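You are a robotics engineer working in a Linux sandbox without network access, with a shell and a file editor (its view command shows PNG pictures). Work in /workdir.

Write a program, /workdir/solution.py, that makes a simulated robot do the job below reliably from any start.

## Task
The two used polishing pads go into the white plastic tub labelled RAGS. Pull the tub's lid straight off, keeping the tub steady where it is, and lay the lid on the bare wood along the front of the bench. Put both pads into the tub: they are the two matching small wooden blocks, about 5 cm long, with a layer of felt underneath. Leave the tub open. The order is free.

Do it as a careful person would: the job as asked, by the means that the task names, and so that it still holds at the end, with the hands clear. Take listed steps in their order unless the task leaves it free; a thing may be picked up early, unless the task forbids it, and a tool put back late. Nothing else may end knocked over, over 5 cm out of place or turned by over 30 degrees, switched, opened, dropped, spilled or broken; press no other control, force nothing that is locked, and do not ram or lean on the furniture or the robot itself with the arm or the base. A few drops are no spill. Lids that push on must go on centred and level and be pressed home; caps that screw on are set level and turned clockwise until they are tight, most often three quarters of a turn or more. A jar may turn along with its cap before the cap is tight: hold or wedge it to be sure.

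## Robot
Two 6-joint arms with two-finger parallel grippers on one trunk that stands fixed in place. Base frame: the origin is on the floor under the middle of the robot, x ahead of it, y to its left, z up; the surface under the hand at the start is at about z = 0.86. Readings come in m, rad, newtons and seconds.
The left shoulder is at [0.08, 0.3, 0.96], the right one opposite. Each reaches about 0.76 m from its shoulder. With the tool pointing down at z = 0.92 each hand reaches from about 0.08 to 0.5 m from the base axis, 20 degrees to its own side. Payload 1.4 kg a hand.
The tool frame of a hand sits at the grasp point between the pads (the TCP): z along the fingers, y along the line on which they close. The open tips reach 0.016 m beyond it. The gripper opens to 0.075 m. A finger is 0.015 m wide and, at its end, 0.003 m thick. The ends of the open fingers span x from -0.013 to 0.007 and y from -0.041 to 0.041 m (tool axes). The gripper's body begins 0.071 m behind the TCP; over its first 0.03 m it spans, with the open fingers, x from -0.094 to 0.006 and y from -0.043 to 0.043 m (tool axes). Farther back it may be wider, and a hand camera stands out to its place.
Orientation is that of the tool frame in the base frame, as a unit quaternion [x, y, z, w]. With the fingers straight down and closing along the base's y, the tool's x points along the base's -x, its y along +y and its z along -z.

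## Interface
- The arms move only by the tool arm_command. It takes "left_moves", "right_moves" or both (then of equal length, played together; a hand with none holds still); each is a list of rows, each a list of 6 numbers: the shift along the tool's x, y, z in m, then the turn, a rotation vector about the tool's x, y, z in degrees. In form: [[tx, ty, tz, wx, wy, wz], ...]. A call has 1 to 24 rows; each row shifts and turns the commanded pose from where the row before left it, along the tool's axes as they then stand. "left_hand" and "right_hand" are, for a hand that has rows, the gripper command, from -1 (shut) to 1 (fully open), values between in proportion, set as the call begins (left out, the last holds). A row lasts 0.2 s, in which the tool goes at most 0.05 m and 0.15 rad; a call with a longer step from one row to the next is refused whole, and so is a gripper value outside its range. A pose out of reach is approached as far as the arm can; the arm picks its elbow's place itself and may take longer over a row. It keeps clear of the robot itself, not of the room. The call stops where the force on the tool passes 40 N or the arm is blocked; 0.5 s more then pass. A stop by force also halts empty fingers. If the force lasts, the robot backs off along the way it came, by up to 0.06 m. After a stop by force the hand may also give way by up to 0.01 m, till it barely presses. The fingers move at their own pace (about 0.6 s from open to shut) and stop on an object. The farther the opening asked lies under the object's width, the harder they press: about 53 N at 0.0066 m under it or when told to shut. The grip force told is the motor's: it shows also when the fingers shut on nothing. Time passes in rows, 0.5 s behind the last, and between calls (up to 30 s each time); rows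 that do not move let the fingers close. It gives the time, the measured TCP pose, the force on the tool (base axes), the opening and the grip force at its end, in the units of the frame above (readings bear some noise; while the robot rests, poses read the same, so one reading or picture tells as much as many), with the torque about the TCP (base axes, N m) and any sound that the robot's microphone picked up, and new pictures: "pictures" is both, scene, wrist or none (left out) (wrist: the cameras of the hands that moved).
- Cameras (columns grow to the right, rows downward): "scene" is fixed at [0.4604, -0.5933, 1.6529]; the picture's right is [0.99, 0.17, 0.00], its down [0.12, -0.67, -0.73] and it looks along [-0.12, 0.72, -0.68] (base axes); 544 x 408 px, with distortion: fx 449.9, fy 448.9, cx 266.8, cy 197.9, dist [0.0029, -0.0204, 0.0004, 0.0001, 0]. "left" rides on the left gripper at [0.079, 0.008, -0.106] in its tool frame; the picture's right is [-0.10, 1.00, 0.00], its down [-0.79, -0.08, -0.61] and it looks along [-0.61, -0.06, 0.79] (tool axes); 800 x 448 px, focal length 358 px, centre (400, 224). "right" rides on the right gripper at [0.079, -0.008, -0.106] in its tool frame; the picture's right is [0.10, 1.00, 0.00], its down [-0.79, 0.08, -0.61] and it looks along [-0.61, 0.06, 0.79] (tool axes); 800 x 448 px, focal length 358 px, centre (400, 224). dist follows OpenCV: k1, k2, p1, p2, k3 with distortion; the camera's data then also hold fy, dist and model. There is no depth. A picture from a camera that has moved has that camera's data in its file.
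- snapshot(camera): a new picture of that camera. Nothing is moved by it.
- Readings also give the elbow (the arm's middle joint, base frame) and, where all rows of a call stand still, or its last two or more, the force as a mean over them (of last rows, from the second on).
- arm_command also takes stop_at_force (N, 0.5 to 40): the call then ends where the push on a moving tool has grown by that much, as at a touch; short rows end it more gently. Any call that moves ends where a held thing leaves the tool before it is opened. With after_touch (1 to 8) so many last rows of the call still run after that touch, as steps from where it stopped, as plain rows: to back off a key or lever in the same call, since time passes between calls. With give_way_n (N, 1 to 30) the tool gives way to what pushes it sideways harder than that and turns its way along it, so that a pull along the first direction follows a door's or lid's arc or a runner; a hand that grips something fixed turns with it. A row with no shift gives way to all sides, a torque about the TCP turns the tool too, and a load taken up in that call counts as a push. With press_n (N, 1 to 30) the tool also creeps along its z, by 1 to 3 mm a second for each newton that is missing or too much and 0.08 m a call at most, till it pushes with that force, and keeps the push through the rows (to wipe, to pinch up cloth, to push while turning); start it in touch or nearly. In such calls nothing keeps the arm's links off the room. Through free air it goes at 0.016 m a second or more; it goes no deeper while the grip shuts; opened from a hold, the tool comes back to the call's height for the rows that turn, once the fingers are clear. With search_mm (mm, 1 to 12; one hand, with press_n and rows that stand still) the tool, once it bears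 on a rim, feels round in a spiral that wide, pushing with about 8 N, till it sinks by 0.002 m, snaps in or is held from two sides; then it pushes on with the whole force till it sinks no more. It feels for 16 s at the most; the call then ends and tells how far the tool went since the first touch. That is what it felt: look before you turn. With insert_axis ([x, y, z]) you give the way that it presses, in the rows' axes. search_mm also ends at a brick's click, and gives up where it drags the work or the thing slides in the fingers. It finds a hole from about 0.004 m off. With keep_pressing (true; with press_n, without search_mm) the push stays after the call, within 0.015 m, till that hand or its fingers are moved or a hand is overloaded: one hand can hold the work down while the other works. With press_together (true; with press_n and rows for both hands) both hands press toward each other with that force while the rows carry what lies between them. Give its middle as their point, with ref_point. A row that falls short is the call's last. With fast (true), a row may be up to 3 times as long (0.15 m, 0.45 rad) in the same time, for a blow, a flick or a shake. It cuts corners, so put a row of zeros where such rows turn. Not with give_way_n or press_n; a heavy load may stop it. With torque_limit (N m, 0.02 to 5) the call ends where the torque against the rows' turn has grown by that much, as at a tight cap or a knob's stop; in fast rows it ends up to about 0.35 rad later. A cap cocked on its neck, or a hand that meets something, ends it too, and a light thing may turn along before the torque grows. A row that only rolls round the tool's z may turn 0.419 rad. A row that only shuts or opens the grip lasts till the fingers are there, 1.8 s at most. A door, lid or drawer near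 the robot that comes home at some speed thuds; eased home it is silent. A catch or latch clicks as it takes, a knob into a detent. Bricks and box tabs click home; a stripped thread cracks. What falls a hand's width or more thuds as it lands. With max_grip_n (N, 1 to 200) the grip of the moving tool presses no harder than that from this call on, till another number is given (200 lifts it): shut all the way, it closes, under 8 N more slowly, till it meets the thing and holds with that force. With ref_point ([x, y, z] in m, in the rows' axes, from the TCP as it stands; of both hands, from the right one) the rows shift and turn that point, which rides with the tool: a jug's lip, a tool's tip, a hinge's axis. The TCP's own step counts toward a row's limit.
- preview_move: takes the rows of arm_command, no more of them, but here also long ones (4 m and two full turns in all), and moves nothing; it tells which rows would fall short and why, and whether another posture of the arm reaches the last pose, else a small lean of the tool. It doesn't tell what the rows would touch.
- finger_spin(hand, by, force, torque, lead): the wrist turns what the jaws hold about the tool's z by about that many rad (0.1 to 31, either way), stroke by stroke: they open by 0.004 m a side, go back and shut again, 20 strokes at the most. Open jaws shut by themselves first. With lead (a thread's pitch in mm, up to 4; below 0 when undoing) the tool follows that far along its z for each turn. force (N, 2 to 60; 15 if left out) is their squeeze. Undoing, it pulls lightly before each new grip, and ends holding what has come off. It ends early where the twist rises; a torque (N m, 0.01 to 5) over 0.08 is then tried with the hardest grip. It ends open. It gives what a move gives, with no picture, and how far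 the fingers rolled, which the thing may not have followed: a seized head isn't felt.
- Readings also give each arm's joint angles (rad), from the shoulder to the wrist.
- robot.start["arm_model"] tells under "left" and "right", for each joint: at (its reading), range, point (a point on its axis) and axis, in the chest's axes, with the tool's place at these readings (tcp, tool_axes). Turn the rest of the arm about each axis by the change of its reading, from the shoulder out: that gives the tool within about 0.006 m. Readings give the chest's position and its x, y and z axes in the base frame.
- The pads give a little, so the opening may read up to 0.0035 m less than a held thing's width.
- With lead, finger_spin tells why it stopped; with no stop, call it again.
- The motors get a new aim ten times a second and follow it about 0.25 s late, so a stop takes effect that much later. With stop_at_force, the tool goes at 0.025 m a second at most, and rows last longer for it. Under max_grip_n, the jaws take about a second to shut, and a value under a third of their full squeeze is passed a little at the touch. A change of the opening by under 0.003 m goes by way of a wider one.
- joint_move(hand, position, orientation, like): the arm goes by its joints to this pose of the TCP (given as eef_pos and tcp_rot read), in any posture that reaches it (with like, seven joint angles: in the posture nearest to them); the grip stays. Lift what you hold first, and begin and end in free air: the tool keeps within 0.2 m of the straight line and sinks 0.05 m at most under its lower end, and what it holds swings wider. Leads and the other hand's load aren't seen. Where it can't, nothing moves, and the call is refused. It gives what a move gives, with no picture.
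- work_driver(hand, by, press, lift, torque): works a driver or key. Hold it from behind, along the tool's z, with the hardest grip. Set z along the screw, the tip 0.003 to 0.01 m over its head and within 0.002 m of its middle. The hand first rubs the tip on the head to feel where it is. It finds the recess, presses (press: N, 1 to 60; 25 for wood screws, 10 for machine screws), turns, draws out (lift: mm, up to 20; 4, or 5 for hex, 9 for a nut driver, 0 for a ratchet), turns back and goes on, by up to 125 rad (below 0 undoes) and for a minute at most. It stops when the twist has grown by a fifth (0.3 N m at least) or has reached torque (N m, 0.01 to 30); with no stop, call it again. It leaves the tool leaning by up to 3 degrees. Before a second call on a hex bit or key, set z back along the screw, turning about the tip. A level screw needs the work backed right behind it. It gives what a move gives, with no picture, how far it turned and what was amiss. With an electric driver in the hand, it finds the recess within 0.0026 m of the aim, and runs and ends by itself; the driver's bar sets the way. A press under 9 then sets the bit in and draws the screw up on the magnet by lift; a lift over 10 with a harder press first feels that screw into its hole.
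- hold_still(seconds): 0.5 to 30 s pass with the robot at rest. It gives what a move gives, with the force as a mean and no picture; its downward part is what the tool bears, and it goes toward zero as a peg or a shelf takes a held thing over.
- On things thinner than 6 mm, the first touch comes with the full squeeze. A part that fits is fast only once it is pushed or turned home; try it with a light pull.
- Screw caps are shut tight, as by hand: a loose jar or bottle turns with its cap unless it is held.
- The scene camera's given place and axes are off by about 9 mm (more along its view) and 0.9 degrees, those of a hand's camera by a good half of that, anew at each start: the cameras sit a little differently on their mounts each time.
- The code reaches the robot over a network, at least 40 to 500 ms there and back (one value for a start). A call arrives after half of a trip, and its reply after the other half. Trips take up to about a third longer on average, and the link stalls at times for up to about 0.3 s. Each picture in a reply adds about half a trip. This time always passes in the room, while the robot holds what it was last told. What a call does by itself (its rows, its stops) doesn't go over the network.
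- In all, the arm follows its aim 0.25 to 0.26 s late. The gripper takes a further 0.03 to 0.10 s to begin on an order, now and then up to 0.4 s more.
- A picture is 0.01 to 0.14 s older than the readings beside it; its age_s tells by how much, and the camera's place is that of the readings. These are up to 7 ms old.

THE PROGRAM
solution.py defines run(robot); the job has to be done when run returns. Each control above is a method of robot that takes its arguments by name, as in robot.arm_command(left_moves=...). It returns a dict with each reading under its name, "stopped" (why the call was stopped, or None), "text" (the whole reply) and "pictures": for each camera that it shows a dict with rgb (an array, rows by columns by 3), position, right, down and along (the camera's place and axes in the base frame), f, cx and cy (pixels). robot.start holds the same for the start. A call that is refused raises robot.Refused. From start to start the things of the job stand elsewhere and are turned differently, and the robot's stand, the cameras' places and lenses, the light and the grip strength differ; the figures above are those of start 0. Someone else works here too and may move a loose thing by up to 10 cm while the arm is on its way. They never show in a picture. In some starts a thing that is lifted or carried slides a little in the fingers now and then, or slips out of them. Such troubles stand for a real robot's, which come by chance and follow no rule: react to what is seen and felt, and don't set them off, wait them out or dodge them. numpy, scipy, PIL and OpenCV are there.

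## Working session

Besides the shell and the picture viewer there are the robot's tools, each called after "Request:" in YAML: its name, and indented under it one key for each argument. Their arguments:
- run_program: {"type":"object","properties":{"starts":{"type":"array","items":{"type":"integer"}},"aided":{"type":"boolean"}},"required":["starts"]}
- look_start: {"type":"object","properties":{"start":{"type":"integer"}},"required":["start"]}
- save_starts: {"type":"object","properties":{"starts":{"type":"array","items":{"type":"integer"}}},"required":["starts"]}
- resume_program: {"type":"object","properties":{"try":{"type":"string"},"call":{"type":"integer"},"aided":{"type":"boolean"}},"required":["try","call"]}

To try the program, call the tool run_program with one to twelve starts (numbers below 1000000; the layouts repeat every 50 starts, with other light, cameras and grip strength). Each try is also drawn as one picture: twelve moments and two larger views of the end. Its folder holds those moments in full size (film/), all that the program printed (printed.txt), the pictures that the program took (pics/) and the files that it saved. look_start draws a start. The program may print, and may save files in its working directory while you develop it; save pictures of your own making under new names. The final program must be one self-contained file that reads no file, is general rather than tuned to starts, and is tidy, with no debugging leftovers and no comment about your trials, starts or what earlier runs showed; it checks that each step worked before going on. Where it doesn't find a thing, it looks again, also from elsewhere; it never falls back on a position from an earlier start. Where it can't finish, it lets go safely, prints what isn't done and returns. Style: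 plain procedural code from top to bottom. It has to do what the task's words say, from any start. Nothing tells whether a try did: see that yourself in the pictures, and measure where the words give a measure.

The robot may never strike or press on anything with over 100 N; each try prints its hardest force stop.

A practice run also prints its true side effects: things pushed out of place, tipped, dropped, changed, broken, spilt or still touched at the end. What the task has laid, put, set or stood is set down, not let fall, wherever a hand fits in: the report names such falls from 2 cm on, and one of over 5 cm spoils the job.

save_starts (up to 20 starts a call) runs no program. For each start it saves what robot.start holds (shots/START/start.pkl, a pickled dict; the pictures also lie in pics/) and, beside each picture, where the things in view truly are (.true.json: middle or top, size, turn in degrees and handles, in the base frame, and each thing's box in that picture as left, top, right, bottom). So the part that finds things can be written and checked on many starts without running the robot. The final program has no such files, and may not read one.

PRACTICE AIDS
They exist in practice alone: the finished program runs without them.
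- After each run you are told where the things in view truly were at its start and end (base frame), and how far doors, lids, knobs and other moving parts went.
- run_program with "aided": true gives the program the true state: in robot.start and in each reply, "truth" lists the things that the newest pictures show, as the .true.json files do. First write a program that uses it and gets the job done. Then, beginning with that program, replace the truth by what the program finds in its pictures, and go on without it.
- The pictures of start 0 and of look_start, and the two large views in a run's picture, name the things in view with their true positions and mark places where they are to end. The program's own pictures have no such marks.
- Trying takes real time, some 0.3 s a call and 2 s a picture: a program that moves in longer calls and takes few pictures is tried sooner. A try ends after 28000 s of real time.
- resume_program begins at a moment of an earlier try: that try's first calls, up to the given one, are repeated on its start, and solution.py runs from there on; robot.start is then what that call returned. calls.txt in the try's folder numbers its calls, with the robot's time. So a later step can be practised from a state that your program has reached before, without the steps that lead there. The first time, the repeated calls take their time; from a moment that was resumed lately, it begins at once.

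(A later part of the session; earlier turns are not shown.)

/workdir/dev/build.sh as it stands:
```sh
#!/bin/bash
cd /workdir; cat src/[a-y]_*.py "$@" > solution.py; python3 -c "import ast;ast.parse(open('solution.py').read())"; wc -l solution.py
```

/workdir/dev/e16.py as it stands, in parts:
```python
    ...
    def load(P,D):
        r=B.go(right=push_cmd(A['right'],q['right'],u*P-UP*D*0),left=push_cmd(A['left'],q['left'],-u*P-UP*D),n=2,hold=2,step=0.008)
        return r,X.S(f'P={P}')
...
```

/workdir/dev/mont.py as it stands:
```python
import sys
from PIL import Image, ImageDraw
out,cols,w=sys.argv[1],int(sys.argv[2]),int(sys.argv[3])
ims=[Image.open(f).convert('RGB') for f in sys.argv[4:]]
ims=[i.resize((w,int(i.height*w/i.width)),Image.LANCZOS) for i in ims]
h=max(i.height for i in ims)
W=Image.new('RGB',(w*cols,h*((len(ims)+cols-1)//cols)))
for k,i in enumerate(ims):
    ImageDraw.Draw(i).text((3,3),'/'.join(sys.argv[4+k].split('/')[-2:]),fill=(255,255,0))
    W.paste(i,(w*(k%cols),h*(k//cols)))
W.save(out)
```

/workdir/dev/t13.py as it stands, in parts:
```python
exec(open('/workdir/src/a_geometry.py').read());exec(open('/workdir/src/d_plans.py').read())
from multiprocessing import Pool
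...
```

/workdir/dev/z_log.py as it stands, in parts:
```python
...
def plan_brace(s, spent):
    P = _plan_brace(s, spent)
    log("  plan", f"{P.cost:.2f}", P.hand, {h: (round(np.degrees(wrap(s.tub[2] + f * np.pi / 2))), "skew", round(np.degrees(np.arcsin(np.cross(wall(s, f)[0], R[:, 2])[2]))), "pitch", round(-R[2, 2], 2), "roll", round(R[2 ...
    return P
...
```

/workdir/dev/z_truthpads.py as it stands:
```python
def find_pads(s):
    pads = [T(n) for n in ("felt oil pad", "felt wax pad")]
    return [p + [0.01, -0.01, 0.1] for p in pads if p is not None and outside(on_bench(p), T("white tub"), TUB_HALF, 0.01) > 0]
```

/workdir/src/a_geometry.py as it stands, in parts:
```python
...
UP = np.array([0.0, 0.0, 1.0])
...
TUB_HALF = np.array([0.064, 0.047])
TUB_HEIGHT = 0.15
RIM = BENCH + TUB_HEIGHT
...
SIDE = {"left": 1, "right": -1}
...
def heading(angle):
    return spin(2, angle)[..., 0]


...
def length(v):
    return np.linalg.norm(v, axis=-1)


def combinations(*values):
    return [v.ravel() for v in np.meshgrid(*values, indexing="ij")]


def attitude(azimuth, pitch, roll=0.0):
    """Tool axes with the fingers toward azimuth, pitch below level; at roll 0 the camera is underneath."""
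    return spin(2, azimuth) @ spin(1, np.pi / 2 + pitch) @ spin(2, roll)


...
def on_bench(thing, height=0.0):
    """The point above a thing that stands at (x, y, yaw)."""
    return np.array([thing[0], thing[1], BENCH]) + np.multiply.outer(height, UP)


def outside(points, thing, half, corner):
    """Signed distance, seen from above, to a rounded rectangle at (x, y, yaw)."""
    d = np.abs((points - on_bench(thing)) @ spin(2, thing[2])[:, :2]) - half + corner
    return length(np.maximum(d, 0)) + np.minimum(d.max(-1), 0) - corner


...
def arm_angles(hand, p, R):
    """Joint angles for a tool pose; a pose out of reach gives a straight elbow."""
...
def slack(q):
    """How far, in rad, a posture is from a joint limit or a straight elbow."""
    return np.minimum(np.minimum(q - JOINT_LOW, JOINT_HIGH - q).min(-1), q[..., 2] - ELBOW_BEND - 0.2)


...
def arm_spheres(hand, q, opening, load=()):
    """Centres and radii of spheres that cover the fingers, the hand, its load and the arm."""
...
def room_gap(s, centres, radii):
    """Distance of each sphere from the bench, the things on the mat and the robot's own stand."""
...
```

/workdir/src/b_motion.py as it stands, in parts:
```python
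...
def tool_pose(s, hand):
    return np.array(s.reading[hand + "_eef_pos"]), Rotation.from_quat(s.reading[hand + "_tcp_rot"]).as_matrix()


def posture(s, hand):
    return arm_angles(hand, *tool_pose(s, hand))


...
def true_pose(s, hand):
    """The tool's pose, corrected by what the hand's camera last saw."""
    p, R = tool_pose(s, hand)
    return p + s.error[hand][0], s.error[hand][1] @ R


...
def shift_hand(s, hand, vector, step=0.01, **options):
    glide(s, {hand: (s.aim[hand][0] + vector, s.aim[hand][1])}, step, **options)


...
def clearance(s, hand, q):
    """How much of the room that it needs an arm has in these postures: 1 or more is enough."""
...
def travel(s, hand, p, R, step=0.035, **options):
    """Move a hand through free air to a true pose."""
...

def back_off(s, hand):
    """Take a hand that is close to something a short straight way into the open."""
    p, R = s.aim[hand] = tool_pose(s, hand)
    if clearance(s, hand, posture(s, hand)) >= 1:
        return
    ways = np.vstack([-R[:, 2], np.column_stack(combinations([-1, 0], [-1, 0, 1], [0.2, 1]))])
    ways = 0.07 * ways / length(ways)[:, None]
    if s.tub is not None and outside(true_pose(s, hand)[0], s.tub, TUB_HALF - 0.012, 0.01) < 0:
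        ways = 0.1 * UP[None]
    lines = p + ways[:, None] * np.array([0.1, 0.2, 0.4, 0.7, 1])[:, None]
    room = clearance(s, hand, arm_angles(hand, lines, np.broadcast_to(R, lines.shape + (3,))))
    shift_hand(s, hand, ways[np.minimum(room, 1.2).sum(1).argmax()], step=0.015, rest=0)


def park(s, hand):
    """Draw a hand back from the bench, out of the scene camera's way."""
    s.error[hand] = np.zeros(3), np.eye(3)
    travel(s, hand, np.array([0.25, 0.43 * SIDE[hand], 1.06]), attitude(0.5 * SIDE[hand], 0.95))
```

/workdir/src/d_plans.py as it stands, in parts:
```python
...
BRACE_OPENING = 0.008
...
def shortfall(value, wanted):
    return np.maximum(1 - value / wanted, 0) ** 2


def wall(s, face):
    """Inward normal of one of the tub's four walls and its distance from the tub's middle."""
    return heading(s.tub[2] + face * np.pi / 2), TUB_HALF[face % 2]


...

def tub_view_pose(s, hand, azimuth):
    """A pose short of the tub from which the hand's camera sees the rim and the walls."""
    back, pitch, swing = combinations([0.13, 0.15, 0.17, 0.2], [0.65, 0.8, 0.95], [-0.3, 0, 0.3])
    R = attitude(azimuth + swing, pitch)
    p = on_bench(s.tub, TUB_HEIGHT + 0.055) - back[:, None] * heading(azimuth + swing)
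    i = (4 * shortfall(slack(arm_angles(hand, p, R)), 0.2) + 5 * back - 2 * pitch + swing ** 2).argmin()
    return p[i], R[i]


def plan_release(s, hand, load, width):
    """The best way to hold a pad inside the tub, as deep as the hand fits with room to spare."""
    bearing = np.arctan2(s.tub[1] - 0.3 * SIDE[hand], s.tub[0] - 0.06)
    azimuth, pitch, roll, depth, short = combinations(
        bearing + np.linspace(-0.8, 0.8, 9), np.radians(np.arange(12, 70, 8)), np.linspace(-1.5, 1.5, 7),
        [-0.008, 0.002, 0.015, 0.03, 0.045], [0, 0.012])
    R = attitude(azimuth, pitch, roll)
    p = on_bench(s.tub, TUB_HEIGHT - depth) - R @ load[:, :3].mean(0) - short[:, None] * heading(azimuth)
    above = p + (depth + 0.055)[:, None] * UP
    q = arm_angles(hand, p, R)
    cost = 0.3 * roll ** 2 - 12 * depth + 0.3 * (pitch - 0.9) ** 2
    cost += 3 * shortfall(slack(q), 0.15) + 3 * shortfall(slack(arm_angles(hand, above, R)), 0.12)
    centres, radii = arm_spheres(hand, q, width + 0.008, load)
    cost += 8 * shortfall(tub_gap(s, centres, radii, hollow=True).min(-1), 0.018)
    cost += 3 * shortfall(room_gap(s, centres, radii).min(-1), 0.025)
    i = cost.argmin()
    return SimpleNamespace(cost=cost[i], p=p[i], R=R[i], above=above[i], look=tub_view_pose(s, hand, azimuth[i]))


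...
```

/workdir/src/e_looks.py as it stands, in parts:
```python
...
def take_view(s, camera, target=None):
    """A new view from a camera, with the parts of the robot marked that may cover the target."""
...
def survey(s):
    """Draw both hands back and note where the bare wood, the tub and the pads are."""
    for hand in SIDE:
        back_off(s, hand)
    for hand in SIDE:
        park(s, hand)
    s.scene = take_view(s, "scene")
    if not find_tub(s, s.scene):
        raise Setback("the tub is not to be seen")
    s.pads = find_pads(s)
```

Request:
run_program:
  starts: [0]
  aided: true

```text
start 0: the program ran to its end; ended at 122 s after 70 calls; force stops 0; side effects: none; picture: runs/026_start0/film.png
truly, at the start (base frame, m): white tub middle [0.524, 0.17, 0.935], turned -88.0 degrees; felt oil pad middle [0.523, -0.16, 0.874], turned 135.0 degrees; felt wax pad middle [0.426, -0.061, 0.874], turned 110.0 degrees; white tub lid middle [0.524, 0.17, 1.014], turned -88.0 degrees; oil dish middle [0.695, 0.23, 0.874], turned -90.0 degrees; sanding block middle [0.715, 0.32, 0.878], turned -2.0 degrees; guitar bridge middle [0.695, -0.165, 0.869], turned -10.0 degrees; green buffing compound bar middle [0.753, -0.218, 0.871], turned -84.0 degrees; bone nut blank middle [0.735, 0.145, 0.866], turned -82.0 degrees; steel screw dish middle [0.695, -0.065, 0.872], turned -90.0 degrees; practice fingerboard middle [0.745, 0.515, 0.875], turned -90.0 degrees; D tuning key middle [0.799, 0.215, 0.905], turned to -0.0 degrees (shut 0.0, open 360.0); A tuning key middle [0.799, 0.18, 0.914], turned to -0.0 degrees (shut 0.0, open 360.0); fret hammer middle [0.775, 0.425, 0.87], turned 0.0 degrees; low E tuning key middle [0.799, 0.145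, 0.922], turned to -0.0 degrees (shut 0.0, open 360.0); old toothbrush middle [0.765, -0.07, 0.871], turned -88.0 degrees
truly, at the end (base frame, m): white tub middle [0.525, 0.177, 0.935], turned -93.0 degrees; felt wax pad middle [0.426, -0.061, 0.874], turned 110.0 degrees; oil dish middle [0.695, 0.23, 0.874], turned -90.0 degrees; bone nut blank middle [0.735, 0.145, 0.866], turned -82.0 degrees; low E tuning key middle [0.799, 0.145, 0.922], turned to -0.0 degrees (shut 0.0, open 360.0); sanding block middle [0.715, 0.32, 0.878], turned -2.0 degrees; A tuning key middle [0.799, 0.18, 0.914], turned to -0.0 degrees (shut 0.0, open 360.0); D tuning key middle [0.799, 0.215, 0.905], turned to -0.0 degrees (shut 0.0, open 360.0); steel screw dish middle [0.695, -0.065, 0.872], turned -90.0 degrees; old toothbrush middle [0.765, -0.07, 0.871], turned -88.0 degrees; cork neck rest middle [0.849, 0.025, 0.905], turned -90.0 degrees; high E tuning key middle [0.899, 0.145, 0.922], turned to 0.0 degrees (shut 0.0, open 360.0); B tuning key middle [0.899, 0.18, 0.914], turned to 0.0 degrees (shut 0.0, open 360.0); G tuning key middle [0.899, 0.215, 0.906], turned to 0.0 degrees (shut 0.0, open 360.0)
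truly, parts that move: D tuning key turns from 0 (shut) to 360 (open) degrees: -0 at the start, -0 to -0 on the way, -0 at the end; A tuning key turns from 0 (shut) to 360 (open) degrees: -0 at the start, -0 to -0 on the way, -0 at the end; low E tuning key turns from 0 (shut) to 360 (open) degrees: -0 at the start, -0 to -0 on the way, -0 at the end; high E tuning key turns from 0 (shut) to 360 (open) degrees: 0 at the start, 0 to 0 on the way, 0 at the end; B tuning key turns from 0 (shut) to 360 (open) degrees: 0 at the start, 0 to 0 on the way, 0 at the end; pickup selector switch turns from -22 (shut) to 22 (open) degrees: -0 at the start, -0 to -0 on the way, -0 at the end; G tuning key turns from 0 (shut) to 360 (open) degrees: 0 at the start, 0 to 0 on the way, 0 at the end
a pose was out of reach
```

```bash
cd /workdir/runs/026_start0; cat log.txt; ls
```

```text
[1 t=0] survey
[6 t=9]   plan 0.43 right {'right': (95, 'skew', -10, 'pitch', np.float64(-0.1), 'roll', 1, 'shift', np.float64(0.0), 'half', np.float64(0.064)), 'left': (-85, 'skew', 36, 'pitch', np.float64(-0.0), 'roll', -1, 'shift', np.float64(-0.0), 'half', np.float64(0.064))}
[6 t=9] brace_tub
[9 t=20]   v03 sight left shut_tub_edges score 0.59 at [0.524 0.167 1.608] vs truth [ 0. -3.] 0deg dz 2.9 tilt 1.2 (0.6s)
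[10 t=20]   v04 sight right shut_tub_edges score 0.66 at [0.54  0.174 1.639] vs truth [16.  4.] 2deg dz 7.2 tilt 2.0 (0.5s)
[13 t=26]   v05 sight left shut_tub_edges score 0.60 at [0.525 0.169 1.586] vs truth [ 1. -1.] -1deg dz 2.0 tilt 1.3 (0.3s)
[14 t=26]   v06 sight right shut_tub_edges score 0.71 at [0.541 0.178 1.62 ] vs truth [17.  8.] 1deg dz 6.4 tilt 2.2 (0.3s)
[19 t=33]   after brace_tub ite tub:[0.526, 0.172, 0.935]y-88t0 tub lid:[0.526, 0.172, 1.014]y-88t0 oil pad:[0.523, -0.16, 0.874]y135t0 wax pad:[0.426, -0.061, 0.874]y110t0 w [0.008, 0.007]
[19 t=33] loosen_lid 14.0
[20 t=36]   press {'left': array([ 1.7, -2.2,  0. ]), 'right': array([-8.8,  4.2,  1.5])} {'left': array([ 3., 13., -0.]), 'right': array([  2., -11.,   0.])}
[21 t=37]    ! None pop
[21 t=37]   grip right 0.014 -> 0.0138 0.1 true tcp [0.528 0.093 1.002]
[22 t=40]   press {'left': array([3.7, 2.4, 0.5]), 'right': array([-3.7, -0. ,  3.4])} {'left': array([3., 0., 0.]), 'right': array([ 1., -0., -0.])}
[23 t=40]   after loosen_lid ite tub:[0.525, 0.174, 0.935]y-93t0 tub lid:[0.525, 0.174, 1.016]y-93t2 oil pad:[0.523, -0.16, 0.874]y135t0 wax pad:[0.426, -0.061, 0.874]y110t0 w [0.008, 0.0141]
[23 t=40] lift_lid
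[26 t=43]   v07 sight right shut_tub_edges score 0.69 at [0.538 0.176 1.543] vs truth [14.  3.] 0deg dz 6.1 tilt 1.9 (0.3s)
[29 t=50]   grip right 0 -> 0.0048 53.6 true tcp [0.541 0.092 1.017]
[34 t=57]   grip right 0.026 -> 0.0266 0.0 true tcp [0.544 0.068 1.016]
[37 t=61]   grip right 0 -> 0.0061 52.5 true tcp [0.542 0.085 1.016]
[39 t=63]   after lift_lid ite tub:[0.524, 0.173, 0.935]y-92t0 tub lid:[0.525, 0.154, 1.047]y-92t1 oil pad:[0.523, -0.16, 0.874]y135t0 wax pad:[0.426, -0.061, 0.874]y110t0 w [0.008, 0.0061]
[39 t=63] lay_lid right
[41 t=69]   lay at [ 0.52 -0.3   0.  ] strip 0.52
[44 t=78]   grip right 0.026 -> 0.0259 0.3 true tcp [ 0.47  -0.3    0.921]
[48 t=84]   after lay_lid ite tub:[0.524, 0.173, 0.935]y-92t0 tub lid:[0.513, -0.305, 0.863]y180t0 oil pad:[0.523, -0.16, 0.874]y135t0 wax pad:[0.426, -0.061, 0.874]y110t0 w [0.008, 0.0259]
[48 t=84] survey
[52 t=90] pick_pad
[54 t=95]   v09 sight right pad_edges score 0.46 at [ 0.525 -0.168  2.379] vs truth [ 2. -8.] 1deg dz 12.1 tilt 1.3 (0.2s)
[58 t=103]   grip right 0 -> 0.0314 53.1 true tcp [ 0.517 -0.171  0.886]
[60 t=104]   after pick_pad ite tub:[0.524, 0.173, 0.935]y-92t0 tub lid:[0.513, -0.305, 0.863]y180t0 oil pad:[0.52, -0.166, 0.915]y136t0 wax pad:[0.426, -0.061, 0.874]y110t0 w [0.008, 0.0314]
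[60 t=104] stow_pad right
[62 t=108]   v10 sight right open_tub_edges score 0.57 at [0.526 0.169 1.559] vs truth [ 2. -4.] 1deg dz 7.4 tilt 2.7 (0.3s)
[67 t=120]    ! None thud
[67 t=120]   grip right 0.044 -> 0.0442 0.1 true tcp [0.522 0.161 1.019]
[69 t=121]   after stow_pad ite tub:[0.525, 0.177, 0.935]y-93t0 tub lid:[0.513, -0.305, 0.863]y180t0 oil pad:[0.522, 0.149, 0.878]y-4t0 wax pad:[0.426, -0.061, 0.874]y110t0 w [0.008, 0.0442]
[69 t=121] survey
[70 t=122]   SETBACK in survey a pose was out of reach
[70 t=122] end ite tub:[0.525, 0.177, 0.935]y-93t0 tub lid:[0.513, -0.305, 0.863]y180t0 oil pad:[0.522, 0.149, 0.878]y-4t0 wax pad:[0.426, -0.061, 0.874]y110t0
calls.txt
film
film.png
log.txt
pics
printed.txt
solution.py
v01.pkl
v02.pkl
v03.pkl
v03.png
v04.pkl
v04.png
v05.pkl
v05.png
v06.pkl
v06.png
v07.pkl
v07.png
v08.pkl
v09.pkl
v09.png
v10.pkl
v10.png
```

View /workdir/runs/026_start0/film.png

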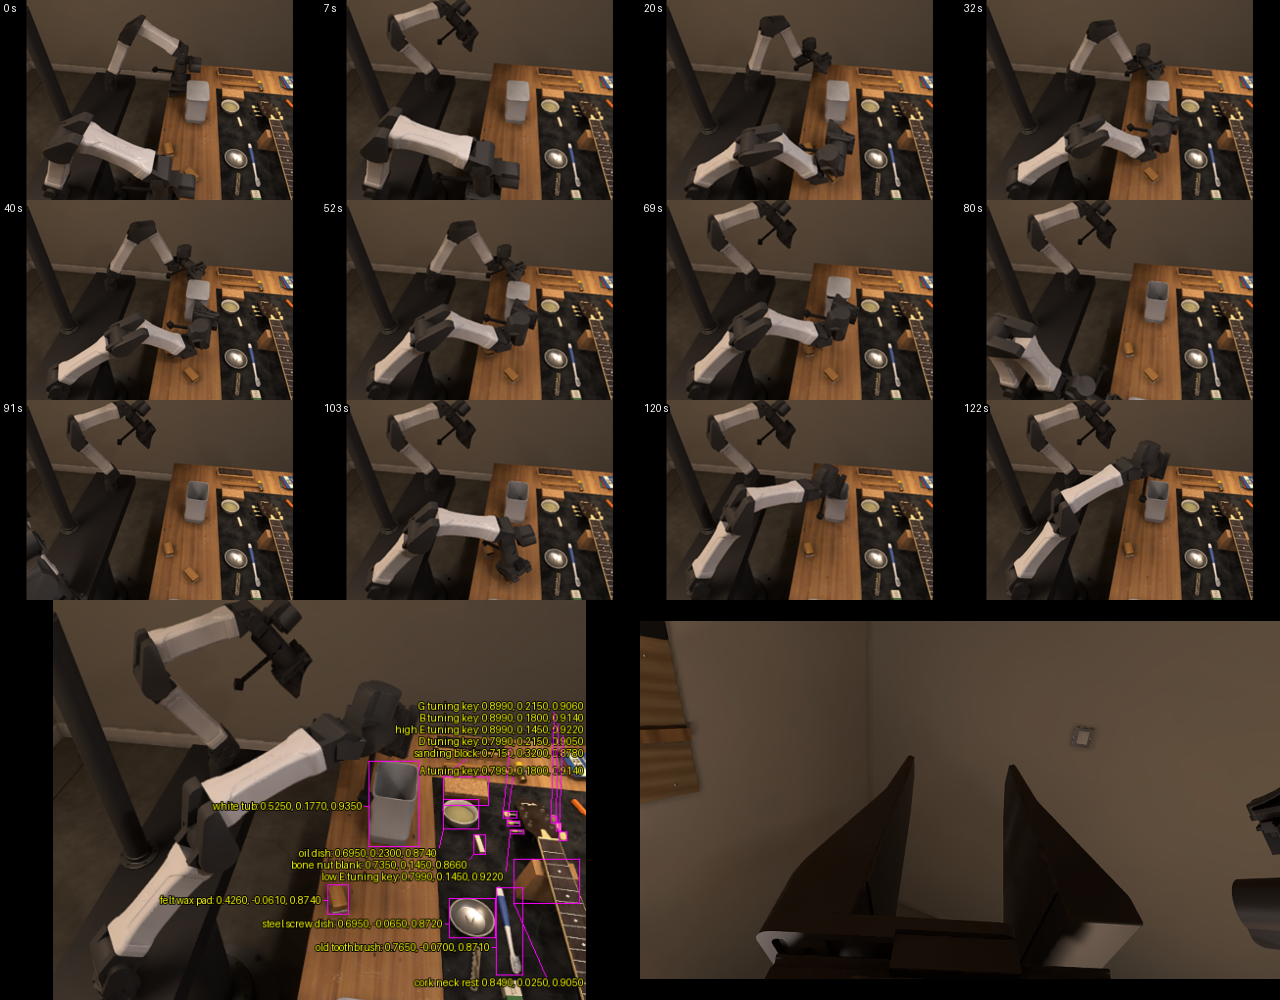

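```bash
cd /workdir/runs/026_start0; python3 /workdir/dev/mont.py /workdir/m.png 2 700 v03.png v04.png v05.png v07.png v09.png v10.png
```

```text
(no output)
```

View /workdir/m.png

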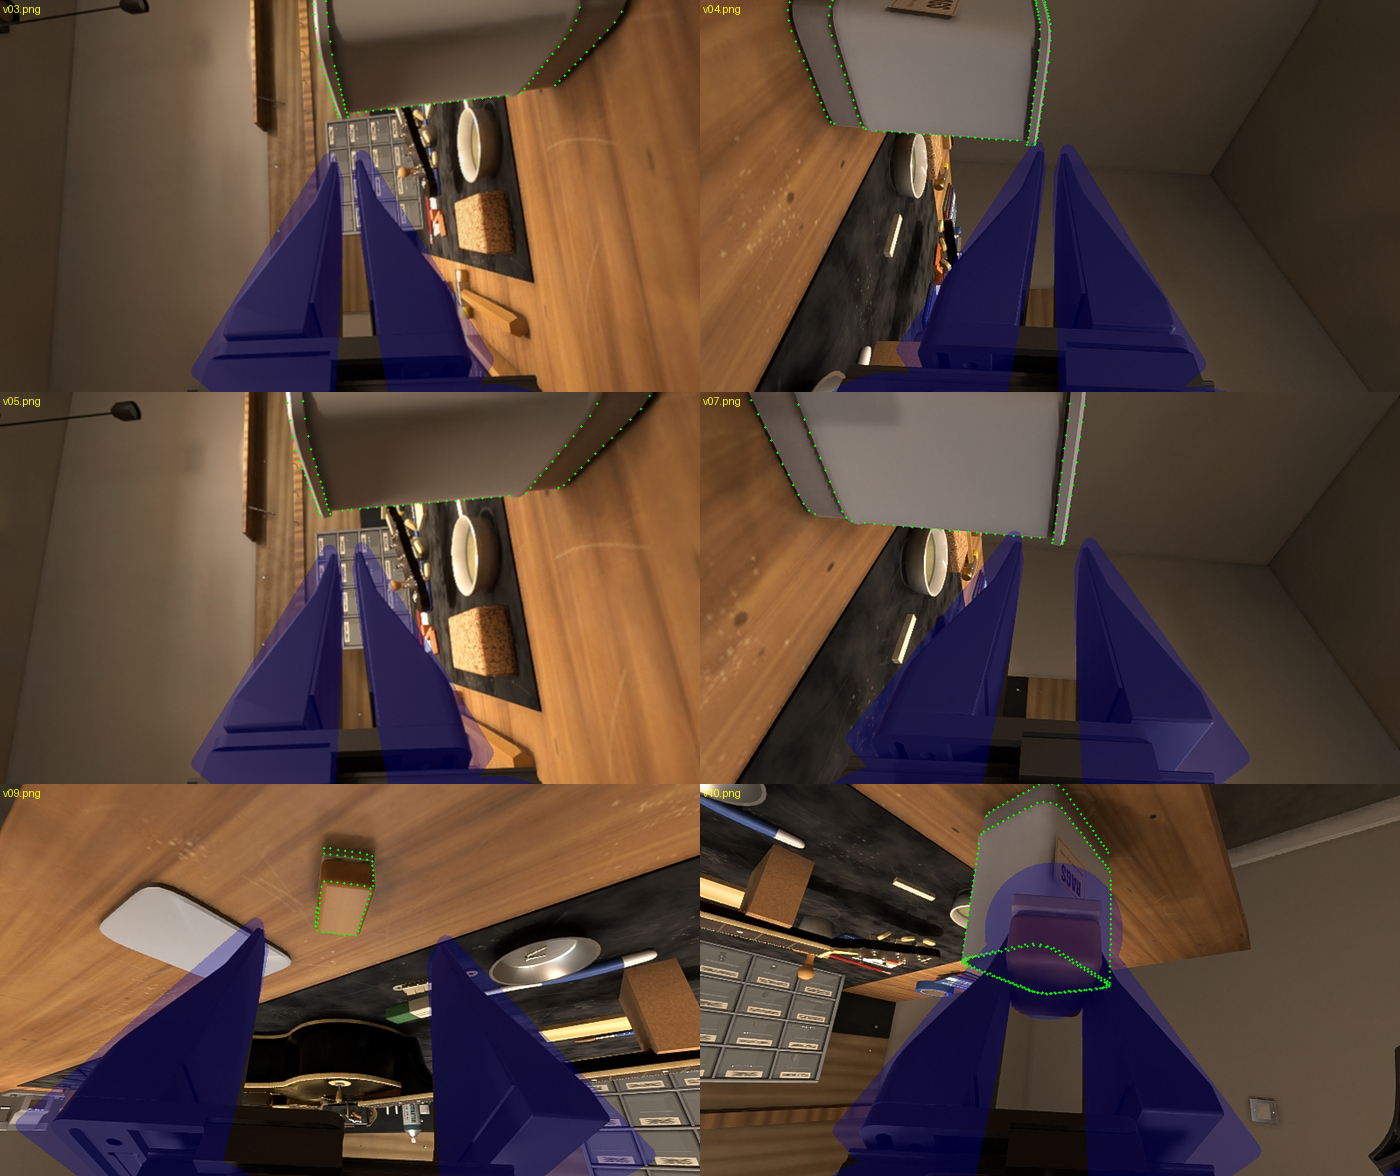

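```bash
cd /workdir; python3 - <<'EOF'
p='src/b_motion.py';t=open(p).read()
i=t.index('def back_off')
t=t[:i]+'''def back_off(s, hand):
    """Take a hand that is close to something a short straight way into the open."""
    p, R = s.aim[hand] = tool_pose(s, hand)
    here = true_pose(s, hand)[0]
    if s.tub is not None and outside(here, s.tub, TUB_HALF - 0.012, 0.01) < 0 and here[2] < RIM + 0.04:
        shift_hand(s, hand, (RIM + 0.05 - here[2]) * UP, rest=0)
    elif clearance(s, hand, posture(s, hand)) < 0.7:
        ways = np.vstack([-R[:, 2], np.column_stack(combinations([-1, 0], [-1, 0, 1], [0.2, 1]))])
        ways = 0.06 * ways / length(ways)[:, None]
        lines = p + ways[:, None] * np.array([0.1, 0.2, 0.4, 0.7, 1])[:, None]
        q = arm_angles(hand, lines, np.broadcast_to(R, lines.shape + (3,)))
        room = np.minimum(clearance(s, hand, q), 1.2).sum(1) - 10 * (slack(q).min(1) < 0)
        shift_hand(s, hand, ways[room.argmax()], step=0.015, rest=0)


def park(s, hand, aside=None):
    """Draw a hand back to where it is out of the way and its camera overlooks the bare wood."""
    aside = {"left": 0.3, "right": -0.18}[hand] if aside is None else aside
    s.error[hand] = np.zeros(3), np.eye(3)
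    p = np.array([max(s.strip - 0.22, 0.24), aside, 1.08])
    travel(s, hand, p, attitude(0.5 * np.arctan2(aside - 0.3 * SIDE[hand], 0.3), 1.08), rest=2,
           openings={} if len(s.load[hand]) else {hand: BRACE_OPENING})
'''
open(p,'w').write(t)
p='src/e_looks.py';t=open(p).read()
t=t.replace('''    s.pads = find_pads(s)''','''    s.views = [take_view(s, hand) for hand in ("right", "left")]
    s.pads = find_pads(s)''')
open(p,'w').write(t)
p='src/d_plans.py';t=open(p).read()
old=t[t.index('def tub_view_pose'):t.index('def plan_release')]
new='''def tub_view_pose(s, hand, azimuth):
    """A pose short of the tub from which the hand's camera sees the rim and the walls beside a held pad."""
    back, pitch, swing, aside = combinations([0.13, 0.15, 0.17, 0.2], [0.65, 0.8, 0.95], [-0.3, 0, 0.3], [-0.4, 0.4])
    R = attitude(azimuth + swing + aside, pitch)
    p = on_bench(s.tub, TUB_HEIGHT + 0.07) - back[:, None] * heading(azimuth + swing)
    cost = 4 * shortfall(slack(arm_angles(hand, p, R)), 0.2) + 5 * back - 2 * pitch + (swing + aside) ** 2
    return p[cost.argmin()], R[cost.argmin()]


'''
t=t.replace(old,new);open(p,'w').write(t)
p='dev/z_log.py';t=open(p).read()
t=t.replace('round(-R[2, 2], 2)','float(round(-R[2, 2], 2))').replace('round(sh, 3), "half", wall(s, f)[1]','float(round(sh, 3)), "half", float(wall(s, f)[1])')
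open(p,'w').write(t)
EOF
cat > dev/t20.py <<'EOF'
exec(open('/workdir/dev/off.py').read())
for h,ys in (('left',(0.3,0.1,0.45)),('right',(-0.18,0.0,-0.4))):
  for y in ys:
    for x in (0.24,0.285,0.385):
        q=arm_angles(h,np.array([x,y,1.08]),attitude(0.5*np.arctan2(y-0.3*SIDE[h],0.3),1.08))
        ce,ra=arm_spheres(h,q,0.008)
        print(h,y,x,q,round(slack(q),2),room_gap(SimpleNamespace(strip=0.5),ce,ra).min().round(3))
EOF
python3 dev/t20.py; dev/build.sh dev/z_log.py dev/z_truthpads.py
```

```text
left 0.3 0.24 [ 0.    -0.531  1.824  1.358 -0.     0.   ] 0.18 0.174
left 0.3 0.285 [ 0.    -0.379  1.751  1.279 -0.     0.   ] 0.26 0.181
left 0.3 0.385 [ 0.    -0.021  1.473  1.199 -0.     0.   ] 0.34 0.189
left 0.1 0.24 [-0.925 -0.178  1.601  1.311 -0.282 -0.572] 0.22 0.103
left 0.1 0.285 [-0.789 -0.08   1.521  1.261 -0.226 -0.444] 0.28 0.136
left 0.1 0.385 [-0.581  0.214  1.21   1.244 -0.134 -0.255] 0.29 0.166
left 0.45 0.24 [ 0.783 -0.312  1.701  1.326  0.25   0.497] 0.21 0.137
left 0.45 0.285 [ 0.647 -0.2    1.625  1.262  0.191  0.371] 0.27 0.163
left 0.45 0.385 [0.457 0.113 1.331 1.218 0.105 0.199] 0.32 0.191
right -0.18 0.24 [ 0.673 -0.382  1.745  1.337  0.221  0.433] 0.2 0.156
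right -0.18 0.285 [ 0.544 -0.26   1.671  1.267  0.164  0.315] 0.27 0.182
right -0.18 0.385 [0.375 0.065 1.384 1.209 0.087 0.163] 0.33 0.182
right 0.0 0.24 [1.104 0.142 1.285 1.33  0.313 0.65 ] 0.21 0.055
right 0.0 0.285 [0.986 0.225 1.188 1.311 0.267 0.537] 0.22 0.098
right 0.0 0.385 [0.779 0.533 0.753 1.395 0.179 0.345] 0.14 0.136
right -0.4 0.24 [-0.587 -0.424  1.769  1.343 -0.196 -0.38 ] 0.19 0.131
right -0.4 0.285 [-0.467 -0.295  1.695  1.27  -0.142 -0.272] 0.27 0.155
right -0.4 0.385 [-0.317  0.039  1.412  1.205 -0.073 -0.138] 0.33 0.192
1272 solution.py
```

Request:
run_program:
  starts: [1,2,3,5,6,11]
  aided: true

```text
start 1: the program ran to its end; ended at 43 s after 25 calls; force stops 0; side effects: rag tub was pushed out of place; picture: runs/027_start1/film.png
truly, at the start (base frame, m): white tub middle [0.504, 0.07, 0.935], turned -154.0 degrees; felt oil pad middle [0.55, -0.181, 0.874], turned -114.0 degrees; felt wax pad middle [0.471, -0.132, 0.874], turned 111.0 degrees; white tub lid middle [0.504, 0.07, 1.014], turned -154.0 degrees; oil dish middle [0.695, 0.23, 0.874], turned -90.0 degrees; sanding block middle [0.715, 0.32, 0.878], turned -2.0 degrees; guitar bridge middle [0.695, -0.165, 0.869], turned -10.0 degrees; pickup selector switch middle [0.75, -0.334, 0.967], turned to -0.0 degrees (shut -22.0, open 22.0); green buffing compound bar middle [0.753, -0.218, 0.871], turned -84.0 degrees; bone nut blank middle [0.735, 0.145, 0.866], turned -82.0 degrees; steel screw dish middle [0.695, -0.065, 0.872], turned -90.0 degrees; practice fingerboard middle [0.745, 0.515, 0.875], turned -90.0 degrees; D tuning key middle [0.799, 0.215, 0.905], turned to -0.0 degrees (shut 0.0, open 360.0); A tuning key middle [0.799,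 0.18, 0.914], turned to -0.0 degrees (shut 0.0, open 360.0); low E tuning key middle [0.799, 0.145, 0.922], turned to -0.0 degrees (shut 0.0, open 360.0); old toothbrush middle [0.765, -0.07, 0.871], turned -88.0 degrees
truly, at the end (base frame, m): white tub middle [0.452, 0.058, 0.935], turned -179.0 degrees; bench front strip top [0.505, -0.6, 0.86], turned -90.0 degrees; felt oil pad middle [0.55, -0.181, 0.874], turned -114.0 degrees; felt wax pad middle [0.471, -0.132, 0.874], turned 111.0 degrees; white tub lid middle [0.452, 0.058, 1.014], turned -179.0 degrees; steel screw dish middle [0.695, -0.065, 0.872], turned -90.0 degrees; oil dish middle [0.695, 0.23, 0.874], turned -90.0 degrees; bone nut blank middle [0.735, 0.145, 0.866], turned -82.0 degrees; old toothbrush middle [0.765, -0.07, 0.871], turned -88.0 degrees; low E tuning key middle [0.799, 0.145, 0.922], turned to -0.0 degrees (shut 0.0, open 360.0); A tuning key middle [0.799, 0.18, 0.914], turned to -0.0 degrees (shut 0.0, open 360.0); sanding block middle [0.715, 0.32, 0.878], turned -2.0 degrees; cork neck rest middle [0.849, 0.025, 0.905], turned -90.0 degrees; D tuning key middle [0.799, 0.215, 0.905], turned to -0.0 degrees (shut 0.0, open 360.0); green buffing compound bar middle [0.753, -0.218, 0.871], turned -84.0 degrees; pickup selector switch middle [0.75, -0.334, 0.967], turned to -0.0 degrees (shut -22.0, open 22.0)
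truly, parts that move: pickup selector switch turns from -22 (shut) to 22 (open) degrees: -0 at the start, -0 to -0 on the way, -0 at the end; D tuning key turns from 0 (shut) to 360 (open) degrees: -0 at the start, -0 to -0 on the way, -0 at the end; A tuning key turns from 0 (shut) to 360 (open) degrees: -0 at the start, -0 to -0 on the way, -0 at the end; low E tuning key turns from 0 (shut) to 360 (open) degrees: -0 at the start, -0 to -0 on the way, -0 at the end; first new fret slides from 0 (shut) to 2 (open) mm: 0 at the start, 0 to 0 on the way, 0 at the end; second new fret slides from 0 (shut) to 2 (open) mm: 0 at the start, 0 to 0 on the way, 0 at the end; third new fret slides from 0 (shut) to 2 (open) mm: 0 at the start, 0 to 0 on the way, 0 at the end
the fingers have slid off the tub's walls

start 2: the program ran to its end; ended at 58 s after 35 calls; force stops 0; side effects: rag tub/cap is still touched; picture: runs/027_start2/film.png
truly, at the start (base frame, m): white tub middle [0.565, 0.066, 0.935], turned 94.0 degrees; bench front strip top [0.505, -0.7, 0.86], turned -90.0 degrees; felt oil pad middle [0.597, -0.25, 0.874], turned -179.0 degrees; felt wax pad middle [0.414, -0.122, 0.874], turned -165.0 degrees; first new fret middle [0.667, 0.415, 0.894], slid to 0.0 (shut 0.0, open 0.002); guitar bridge middle [0.695, -0.265, 0.869], turned -10.0 degrees; white tub lid middle [0.565, 0.066, 1.014], turned 94.0 degrees; second new fret middle [0.701, 0.415, 0.894], slid to 0.0 (shut 0.0, open 0.002); sanding block middle [0.715, 0.22, 0.878], turned -2.0 degrees; steel screw dish middle [0.695, -0.165, 0.872], turned -90.0 degrees; oil dish middle [0.695, 0.13, 0.874], turned -90.0 degrees; third new fret middle [0.733, 0.415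, 0.894], slid to 0.0 (shut 0.0, open 0.002); green buffing compound bar middle [0.753, -0.318, 0.871], turned -84.0 degrees; practice fingerboard middle [0.745, 0.415, 0.875], turned -90.0 degrees; old toothbrush middle [0.765, -0.17, 0.871], turned -88.0 degrees; fret hammer middle [0.775, 0.325, 0.87], turned 0.0 degrees
truly, at the end (base frame, m): white tub middle [0.57, 0.066, 0.935], turned 93.0 degrees; bench front strip top [0.505, -0.7, 0.86], turned -90.0 degrees; felt oil pad middle [0.597, -0.25, 0.874], turned -179.0 degrees; felt wax pad middle [0.414, -0.122, 0.874], turned -165.0 degrees; white tub lid middle [0.57, 0.066, 1.015], turned 93.0 degrees; oil dish middle [0.695, 0.13, 0.874], turned -90.0 degrees; sanding block middle [0.715, 0.22, 0.878], turned -2.0 degrees; bone nut blank middle [0.735, 0.045, 0.866], turned -82.0 degrees; steel screw dish middle [0.695, -0.165, 0.872], turned -90.0 degrees; low E tuning key middle [0.799, 0.045, 0.922], turned to -0.0 degrees (shut 0.0, open 360.0); A tuning key middle [0.799, 0.08, 0.914], turned to -0.0 degrees (shut 0.0, open 360.0); D tuning key middle [0.799, 0.115, 0.905], turned to -0.0 degrees (shut 0.0, open 360.0); old toothbrush middle [0.765, -0.17, 0.871], turned -88.0 degrees; cork neck rest middle [0.849, -0.075, 0.905], turned -90.0 degrees; first new fret middle [0.667, 0.415, 0.894], slid to 0.0 (shut 0.0, open 0.002); guitar bridge middle [0.695, -0.265, 0.869], turned -10.0 degrees
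truly, parts that move: first new fret slides from 0 (shut) to 2 (open) mm: 0 at the start, 0 to 0 on the way, 0 at the end; second new fret slides from 0 (shut) to 2 (open) mm: 0 at the start, 0 to 0 on the way, 0 at the end; third new fret slides from 0 (shut) to 2 (open) mm: 0 at the start, 0 to 0 on the way, 0 at the end; low E tuning key turns from 0 (shut) to 360 (open) degrees: -0 at the start, -0 to -0 on the way, -0 at the end; A tuning key turns from 0 (shut) to 360 (open) degrees: -0 at the start, -0 to -0 on the way, -0 at the end; D tuning key turns from 0 (shut) to 360 (open) degrees: -0 at the start, -0 to -0 on the way, -0 at the end
the lid is not in the right hand

start 3: the program ran to its end; ended at 195 s after 100 calls; force stops 0; side effects: none; picture: runs/027_start3/film.png
truly, at the start (base frame, m): white tub middle [0.549, 0.024, 0.935], turned -73.0 degrees; felt oil pad middle [0.604, -0.259, 0.874], turned -95.0 degrees; felt wax pad middle [0.521, -0.281, 0.874], turned 28.0 degrees; guitar bridge middle [0.695, -0.215, 0.869], turned -10.0 degrees; first new fret middle [0.667, 0.465, 0.894], slid to 0.0 (shut 0.0, open 0.002); sanding block middle [0.715, 0.27, 0.878], turned -2.0 degrees; oil dish middle [0.695, 0.18, 0.874], turned -90.0 degrees; white tub lid middle [0.549, 0.024, 1.014], turned -73.0 degrees; second new fret middle [0.701, 0.465, 0.894], slid to 0.0 (shut 0.0, open 0.002); steel screw dish middle [0.695, -0.115, 0.872], turned -90.0 degrees; green buffing compound bar middle [0.753, -0.268, 0.871], turned -84.0 degrees; third new fret middle [0.733, 0.465, 0.894], slid to 0.0 (shut 0.0, open 0.002); practice fingerboard middle [0.745, 0.465, 0.875], turned -90.0 degrees; bone nut blank middle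 [0.735, 0.095, 0.866], turned -82.0 degrees; fret hammer middle [0.775, 0.375, 0.87], turned 0.0 degrees; old toothbrush middle [0.765, -0.12, 0.871], turned -88.0 degrees
truly, at the end (base frame, m): white tub middle [0.557, 0.023, 0.935], turned -72.0 degrees; bench front strip top [0.505, -0.65, 0.86], turned -90.0 degrees; white tub lid middle [0.499, 0.231, 0.863], turned -81.0 degrees
truly, parts that move: first new fret slides from 0 (shut) to 2 (open) mm: 0 at the start, 0 to 0 on the way, 0 at the end; second new fret slides from 0 (shut) to 2 (open) mm: 0 at the start, 0 to 0 on the way, 0 at the end; third new fret slides from 0 (shut) to 2 (open) mm: 0 at the start, 0 to 0 on the way, 0 at the end; D tuning key turns from 0 (shut) to 360 (open) degrees: -0 at the start, -0 to -0 on the way, -0 at the end; A tuning key turns from 0 (shut) to 360 (open) degrees: -0 at the start, -0 to -0 on the way, -0 at the end; low E tuning key turns from 0 (shut) to 360 (open) degrees: -0 at the start, -0 to -0 on the way, -0 at the end; pickup selector switch turns from -22 (shut) to 22 (open) degrees: -0 at the start, -0 to -0 on the way, -0 at the end; high E tuning key turns from 0 (shut) to 360 (open) degrees: 0 at the start, 0 to 0 on the way, 0 at the end

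start 5: the program ran to its end; ended at 182 s after 106 calls; force stops 0; side effects: none; picture: runs/027_start5/film.png
truly, at the start (base frame, m): white tub middle [0.474, 0.119, 0.935], turned 94.0 degrees; bench front strip top [0.455, -0.65, 0.86], turned -90.0 degrees; felt oil pad middle [0.468, -0.272, 0.874], turned -156.0 degrees; felt wax pad middle [0.38, -0.024, 0.874], turned 99.0 degrees; white tub lid middle [0.474, 0.119, 1.014], turned 94.0 degrees; guitar bridge middle [0.645, -0.215, 0.869], turned -10.0 degrees; sanding block middle [0.665, 0.27, 0.878], turned -2.0 degrees; first new fret middle [0.617, 0.465, 0.894], slid to 0.0 (shut 0.0, open 0.002); oil dish middle [0.645, 0.18, 0.874], turned -90.0 degrees; second new fret middle [0.651, 0.465, 0.894], slid to 0.0 (shut 0.0, open 0.002); green buffing compound bar middle [0.703, -0.268, 0.871], turned -84.0 degrees; steel screw dish middle [0.645, -0.115, 0.872], turned -90.0 degrees; third new fret middle [0.683, 0.465, 0.894], slid to 0.0 (shut 0.0, open 0.002); practice fingerboard middle [0.695, 0.465, 0.875], turned -90.0 degrees; bone nut blank middle [0.685, 0.095, 0.866], turned -82.0 degrees; fret hammer middle [0.725, 0.375, 0.87], turned 0.0 degrees
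truly, at the end (base frame, m): white tub middle [0.478, 0.122, 0.935], turned 94.0 degrees; bench front strip top [0.455, -0.65, 0.86], turned -90.0 degrees; white tub lid middle [0.48, -0.141, 0.863], turned 13.0 degrees; guitar bridge middle [0.645, -0.215, 0.869], turned -10.0 degrees
truly, parts that move: first new fret slides from 0 (shut) to 2 (open) mm: 0 at the start, 0 to 0 on the way, 0 at the end; second new fret slides from 0 (shut) to 2 (open) mm: 0 at the start, 0 to 0 on the way, 0 at the end; third new fret slides from 0 (shut) to 2 (open) mm: 0 at the start, 0 to 0 on the way, 0 at the end; low E tuning key turns from 0 (shut) to 360 (open) degrees: -0 at the start, -0 to -0 on the way, -0 at the end; A tuning key turns from 0 (shut) to 360 (open) degrees: -0 at the start, -0 to -0 on the way, -0 at the end; D tuning key turns from 0 (shut) to 360 (open) degrees: -0 at the start, -0 to -0 on the way, -0 at the end; high E tuning key turns from 0 (shut) to 360 (open) degrees: 0 at the start, 0 to 0 on the way, 0 at the end; B tuning key turns from 0 (shut) to 360 (open) degrees: 0 at the start, 0 to 0 on the way, 0 at the end

start 6: the program ran to its end; ended at 9 s after 6 calls; force stops 0; side effects: none; picture: runs/027_start6/film.png
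truly, at the start (base frame, m): white tub middle [0.546, -0.062, 0.935], turned 10.0 degrees; felt oil pad middle [0.52, -0.186, 0.874], turned -160.0 degrees; felt wax pad middle [0.413, -0.148, 0.874], turned 69.0 degrees; white tub lid middle [0.546, -0.062, 1.014], turned 10.0 degrees; second new fret middle [0.701, 0.415, 0.894], slid to 0.0 (shut 0.0, open 0.002); sanding block middle [0.715, 0.22, 0.878], turned -2.0 degrees; steel screw dish middle [0.695, -0.165, 0.872], turned -90.0 degrees; oil dish middle [0.695, 0.13, 0.874], turned -90.0 degrees; practice fingerboard middle [0.745, 0.415, 0.875], turned -90.0 degrees; fret hammer middle [0.775, 0.325, 0.87], turned 0.0 degrees; bone nut blank middle [0.735, 0.045, 0.866], turned -82.0 degrees; D tuning key middle [0.799, 0.115, 0.905], turned to -0.0 degrees (shut 0.0, open 360.0)
truly, at the end (base frame, m): white tub middle [0.546, -0.062, 0.935], turned 10.0 degrees; felt oil pad middle [0.52, -0.186, 0.874], turned -160.0 degrees; felt wax pad middle [0.413, -0.148, 0.874], turned 69.0 degrees; white tub lid middle [0.546, -0.062, 1.014], turned 10.0 degrees; first new fret middle [0.667, 0.415, 0.894], slid to 0.0 (shut 0.0, open 0.002)
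truly, parts that move: second new fret slides from 0 (shut) to 2 (open) mm: 0 at the start, 0 to 0 on the way, 0 at the end; D tuning key turns from 0 (shut) to 360 (open) degrees: -0 at the start, -0 to -0 on the way, -0 at the end; first new fret slides from 0 (shut) to 2 (open) mm: 0 at the start, 0 to 0 on the way, 0 at the end
the tub is not to be seen

start 11: the program ran to its end; ended at 156 s after 103 calls; force stops 0; side effects: none; picture: runs/027_start11/film.png
truly, at the start (base frame, m): white tub middle [0.479, 0.171, 0.935], turned 177.0 degrees; felt oil pad middle [0.483, -0.108, 0.874], turned -80.0 degrees; felt wax pad middle [0.484, -0.21, 0.874], turned 122.0 degrees; white tub lid middle [0.479, 0.171, 1.014], turned 177.0 degrees; guitar bridge middle [0.645, -0.215, 0.869], turned -10.0 degrees; pickup screw middle [0.638, -0.115, 0.869], turned -77.0 degrees; green buffing compound bar middle [0.703, -0.268, 0.871], turned -84.0 degrees; steel screw dish middle [0.645, -0.115, 0.872], turned -90.0 degrees; pickup screw middle [0.649, -0.118, 0.869], turned -109.0 degrees; practice fingerboard middle [0.695, 0.465, 0.875], turned -90.0 degrees; gold guitar middle [0.8, -0.301, 0.926], turned -90.0 degrees
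truly, at the end (base frame, m): white tub middle [0.484, 0.176, 0.935], turned -177.0 degrees; white tub lid middle [0.457, -0.372, 0.863], turned 90.0 degrees
truly, parts that move: low E tuning key turns from 0 (shut) to 360 (open) degrees: -0 at the start, -0 to -0 on the way, -0 at the end; A tuning key turns from 0 (shut) to 360 (open) degrees: -0 at the start, -0 to -0 on the way, -0 at the end; D tuning key turns from 0 (shut) to 360 (open) degrees: -0 at the start, -0 to -0 on the way, -0 at the end; first new fret slides from 0 (shut) to 2 (open) mm: 0 at the start, 0 to 0 on the way, 0 at the end; second new fret slides from 0 (shut) to 2 (open) mm: 0 at the start, 0 to 0 on the way, 0 at the end; third new fret slides from 0 (shut) to 2 (open) mm: 0 at the start, 0 to 0 on the way, 0 at the end; pickup selector switch turns from -22 (shut) to 22 (open) degrees: -0 at the start, -0 to -0 on the way, -0 at the end
```

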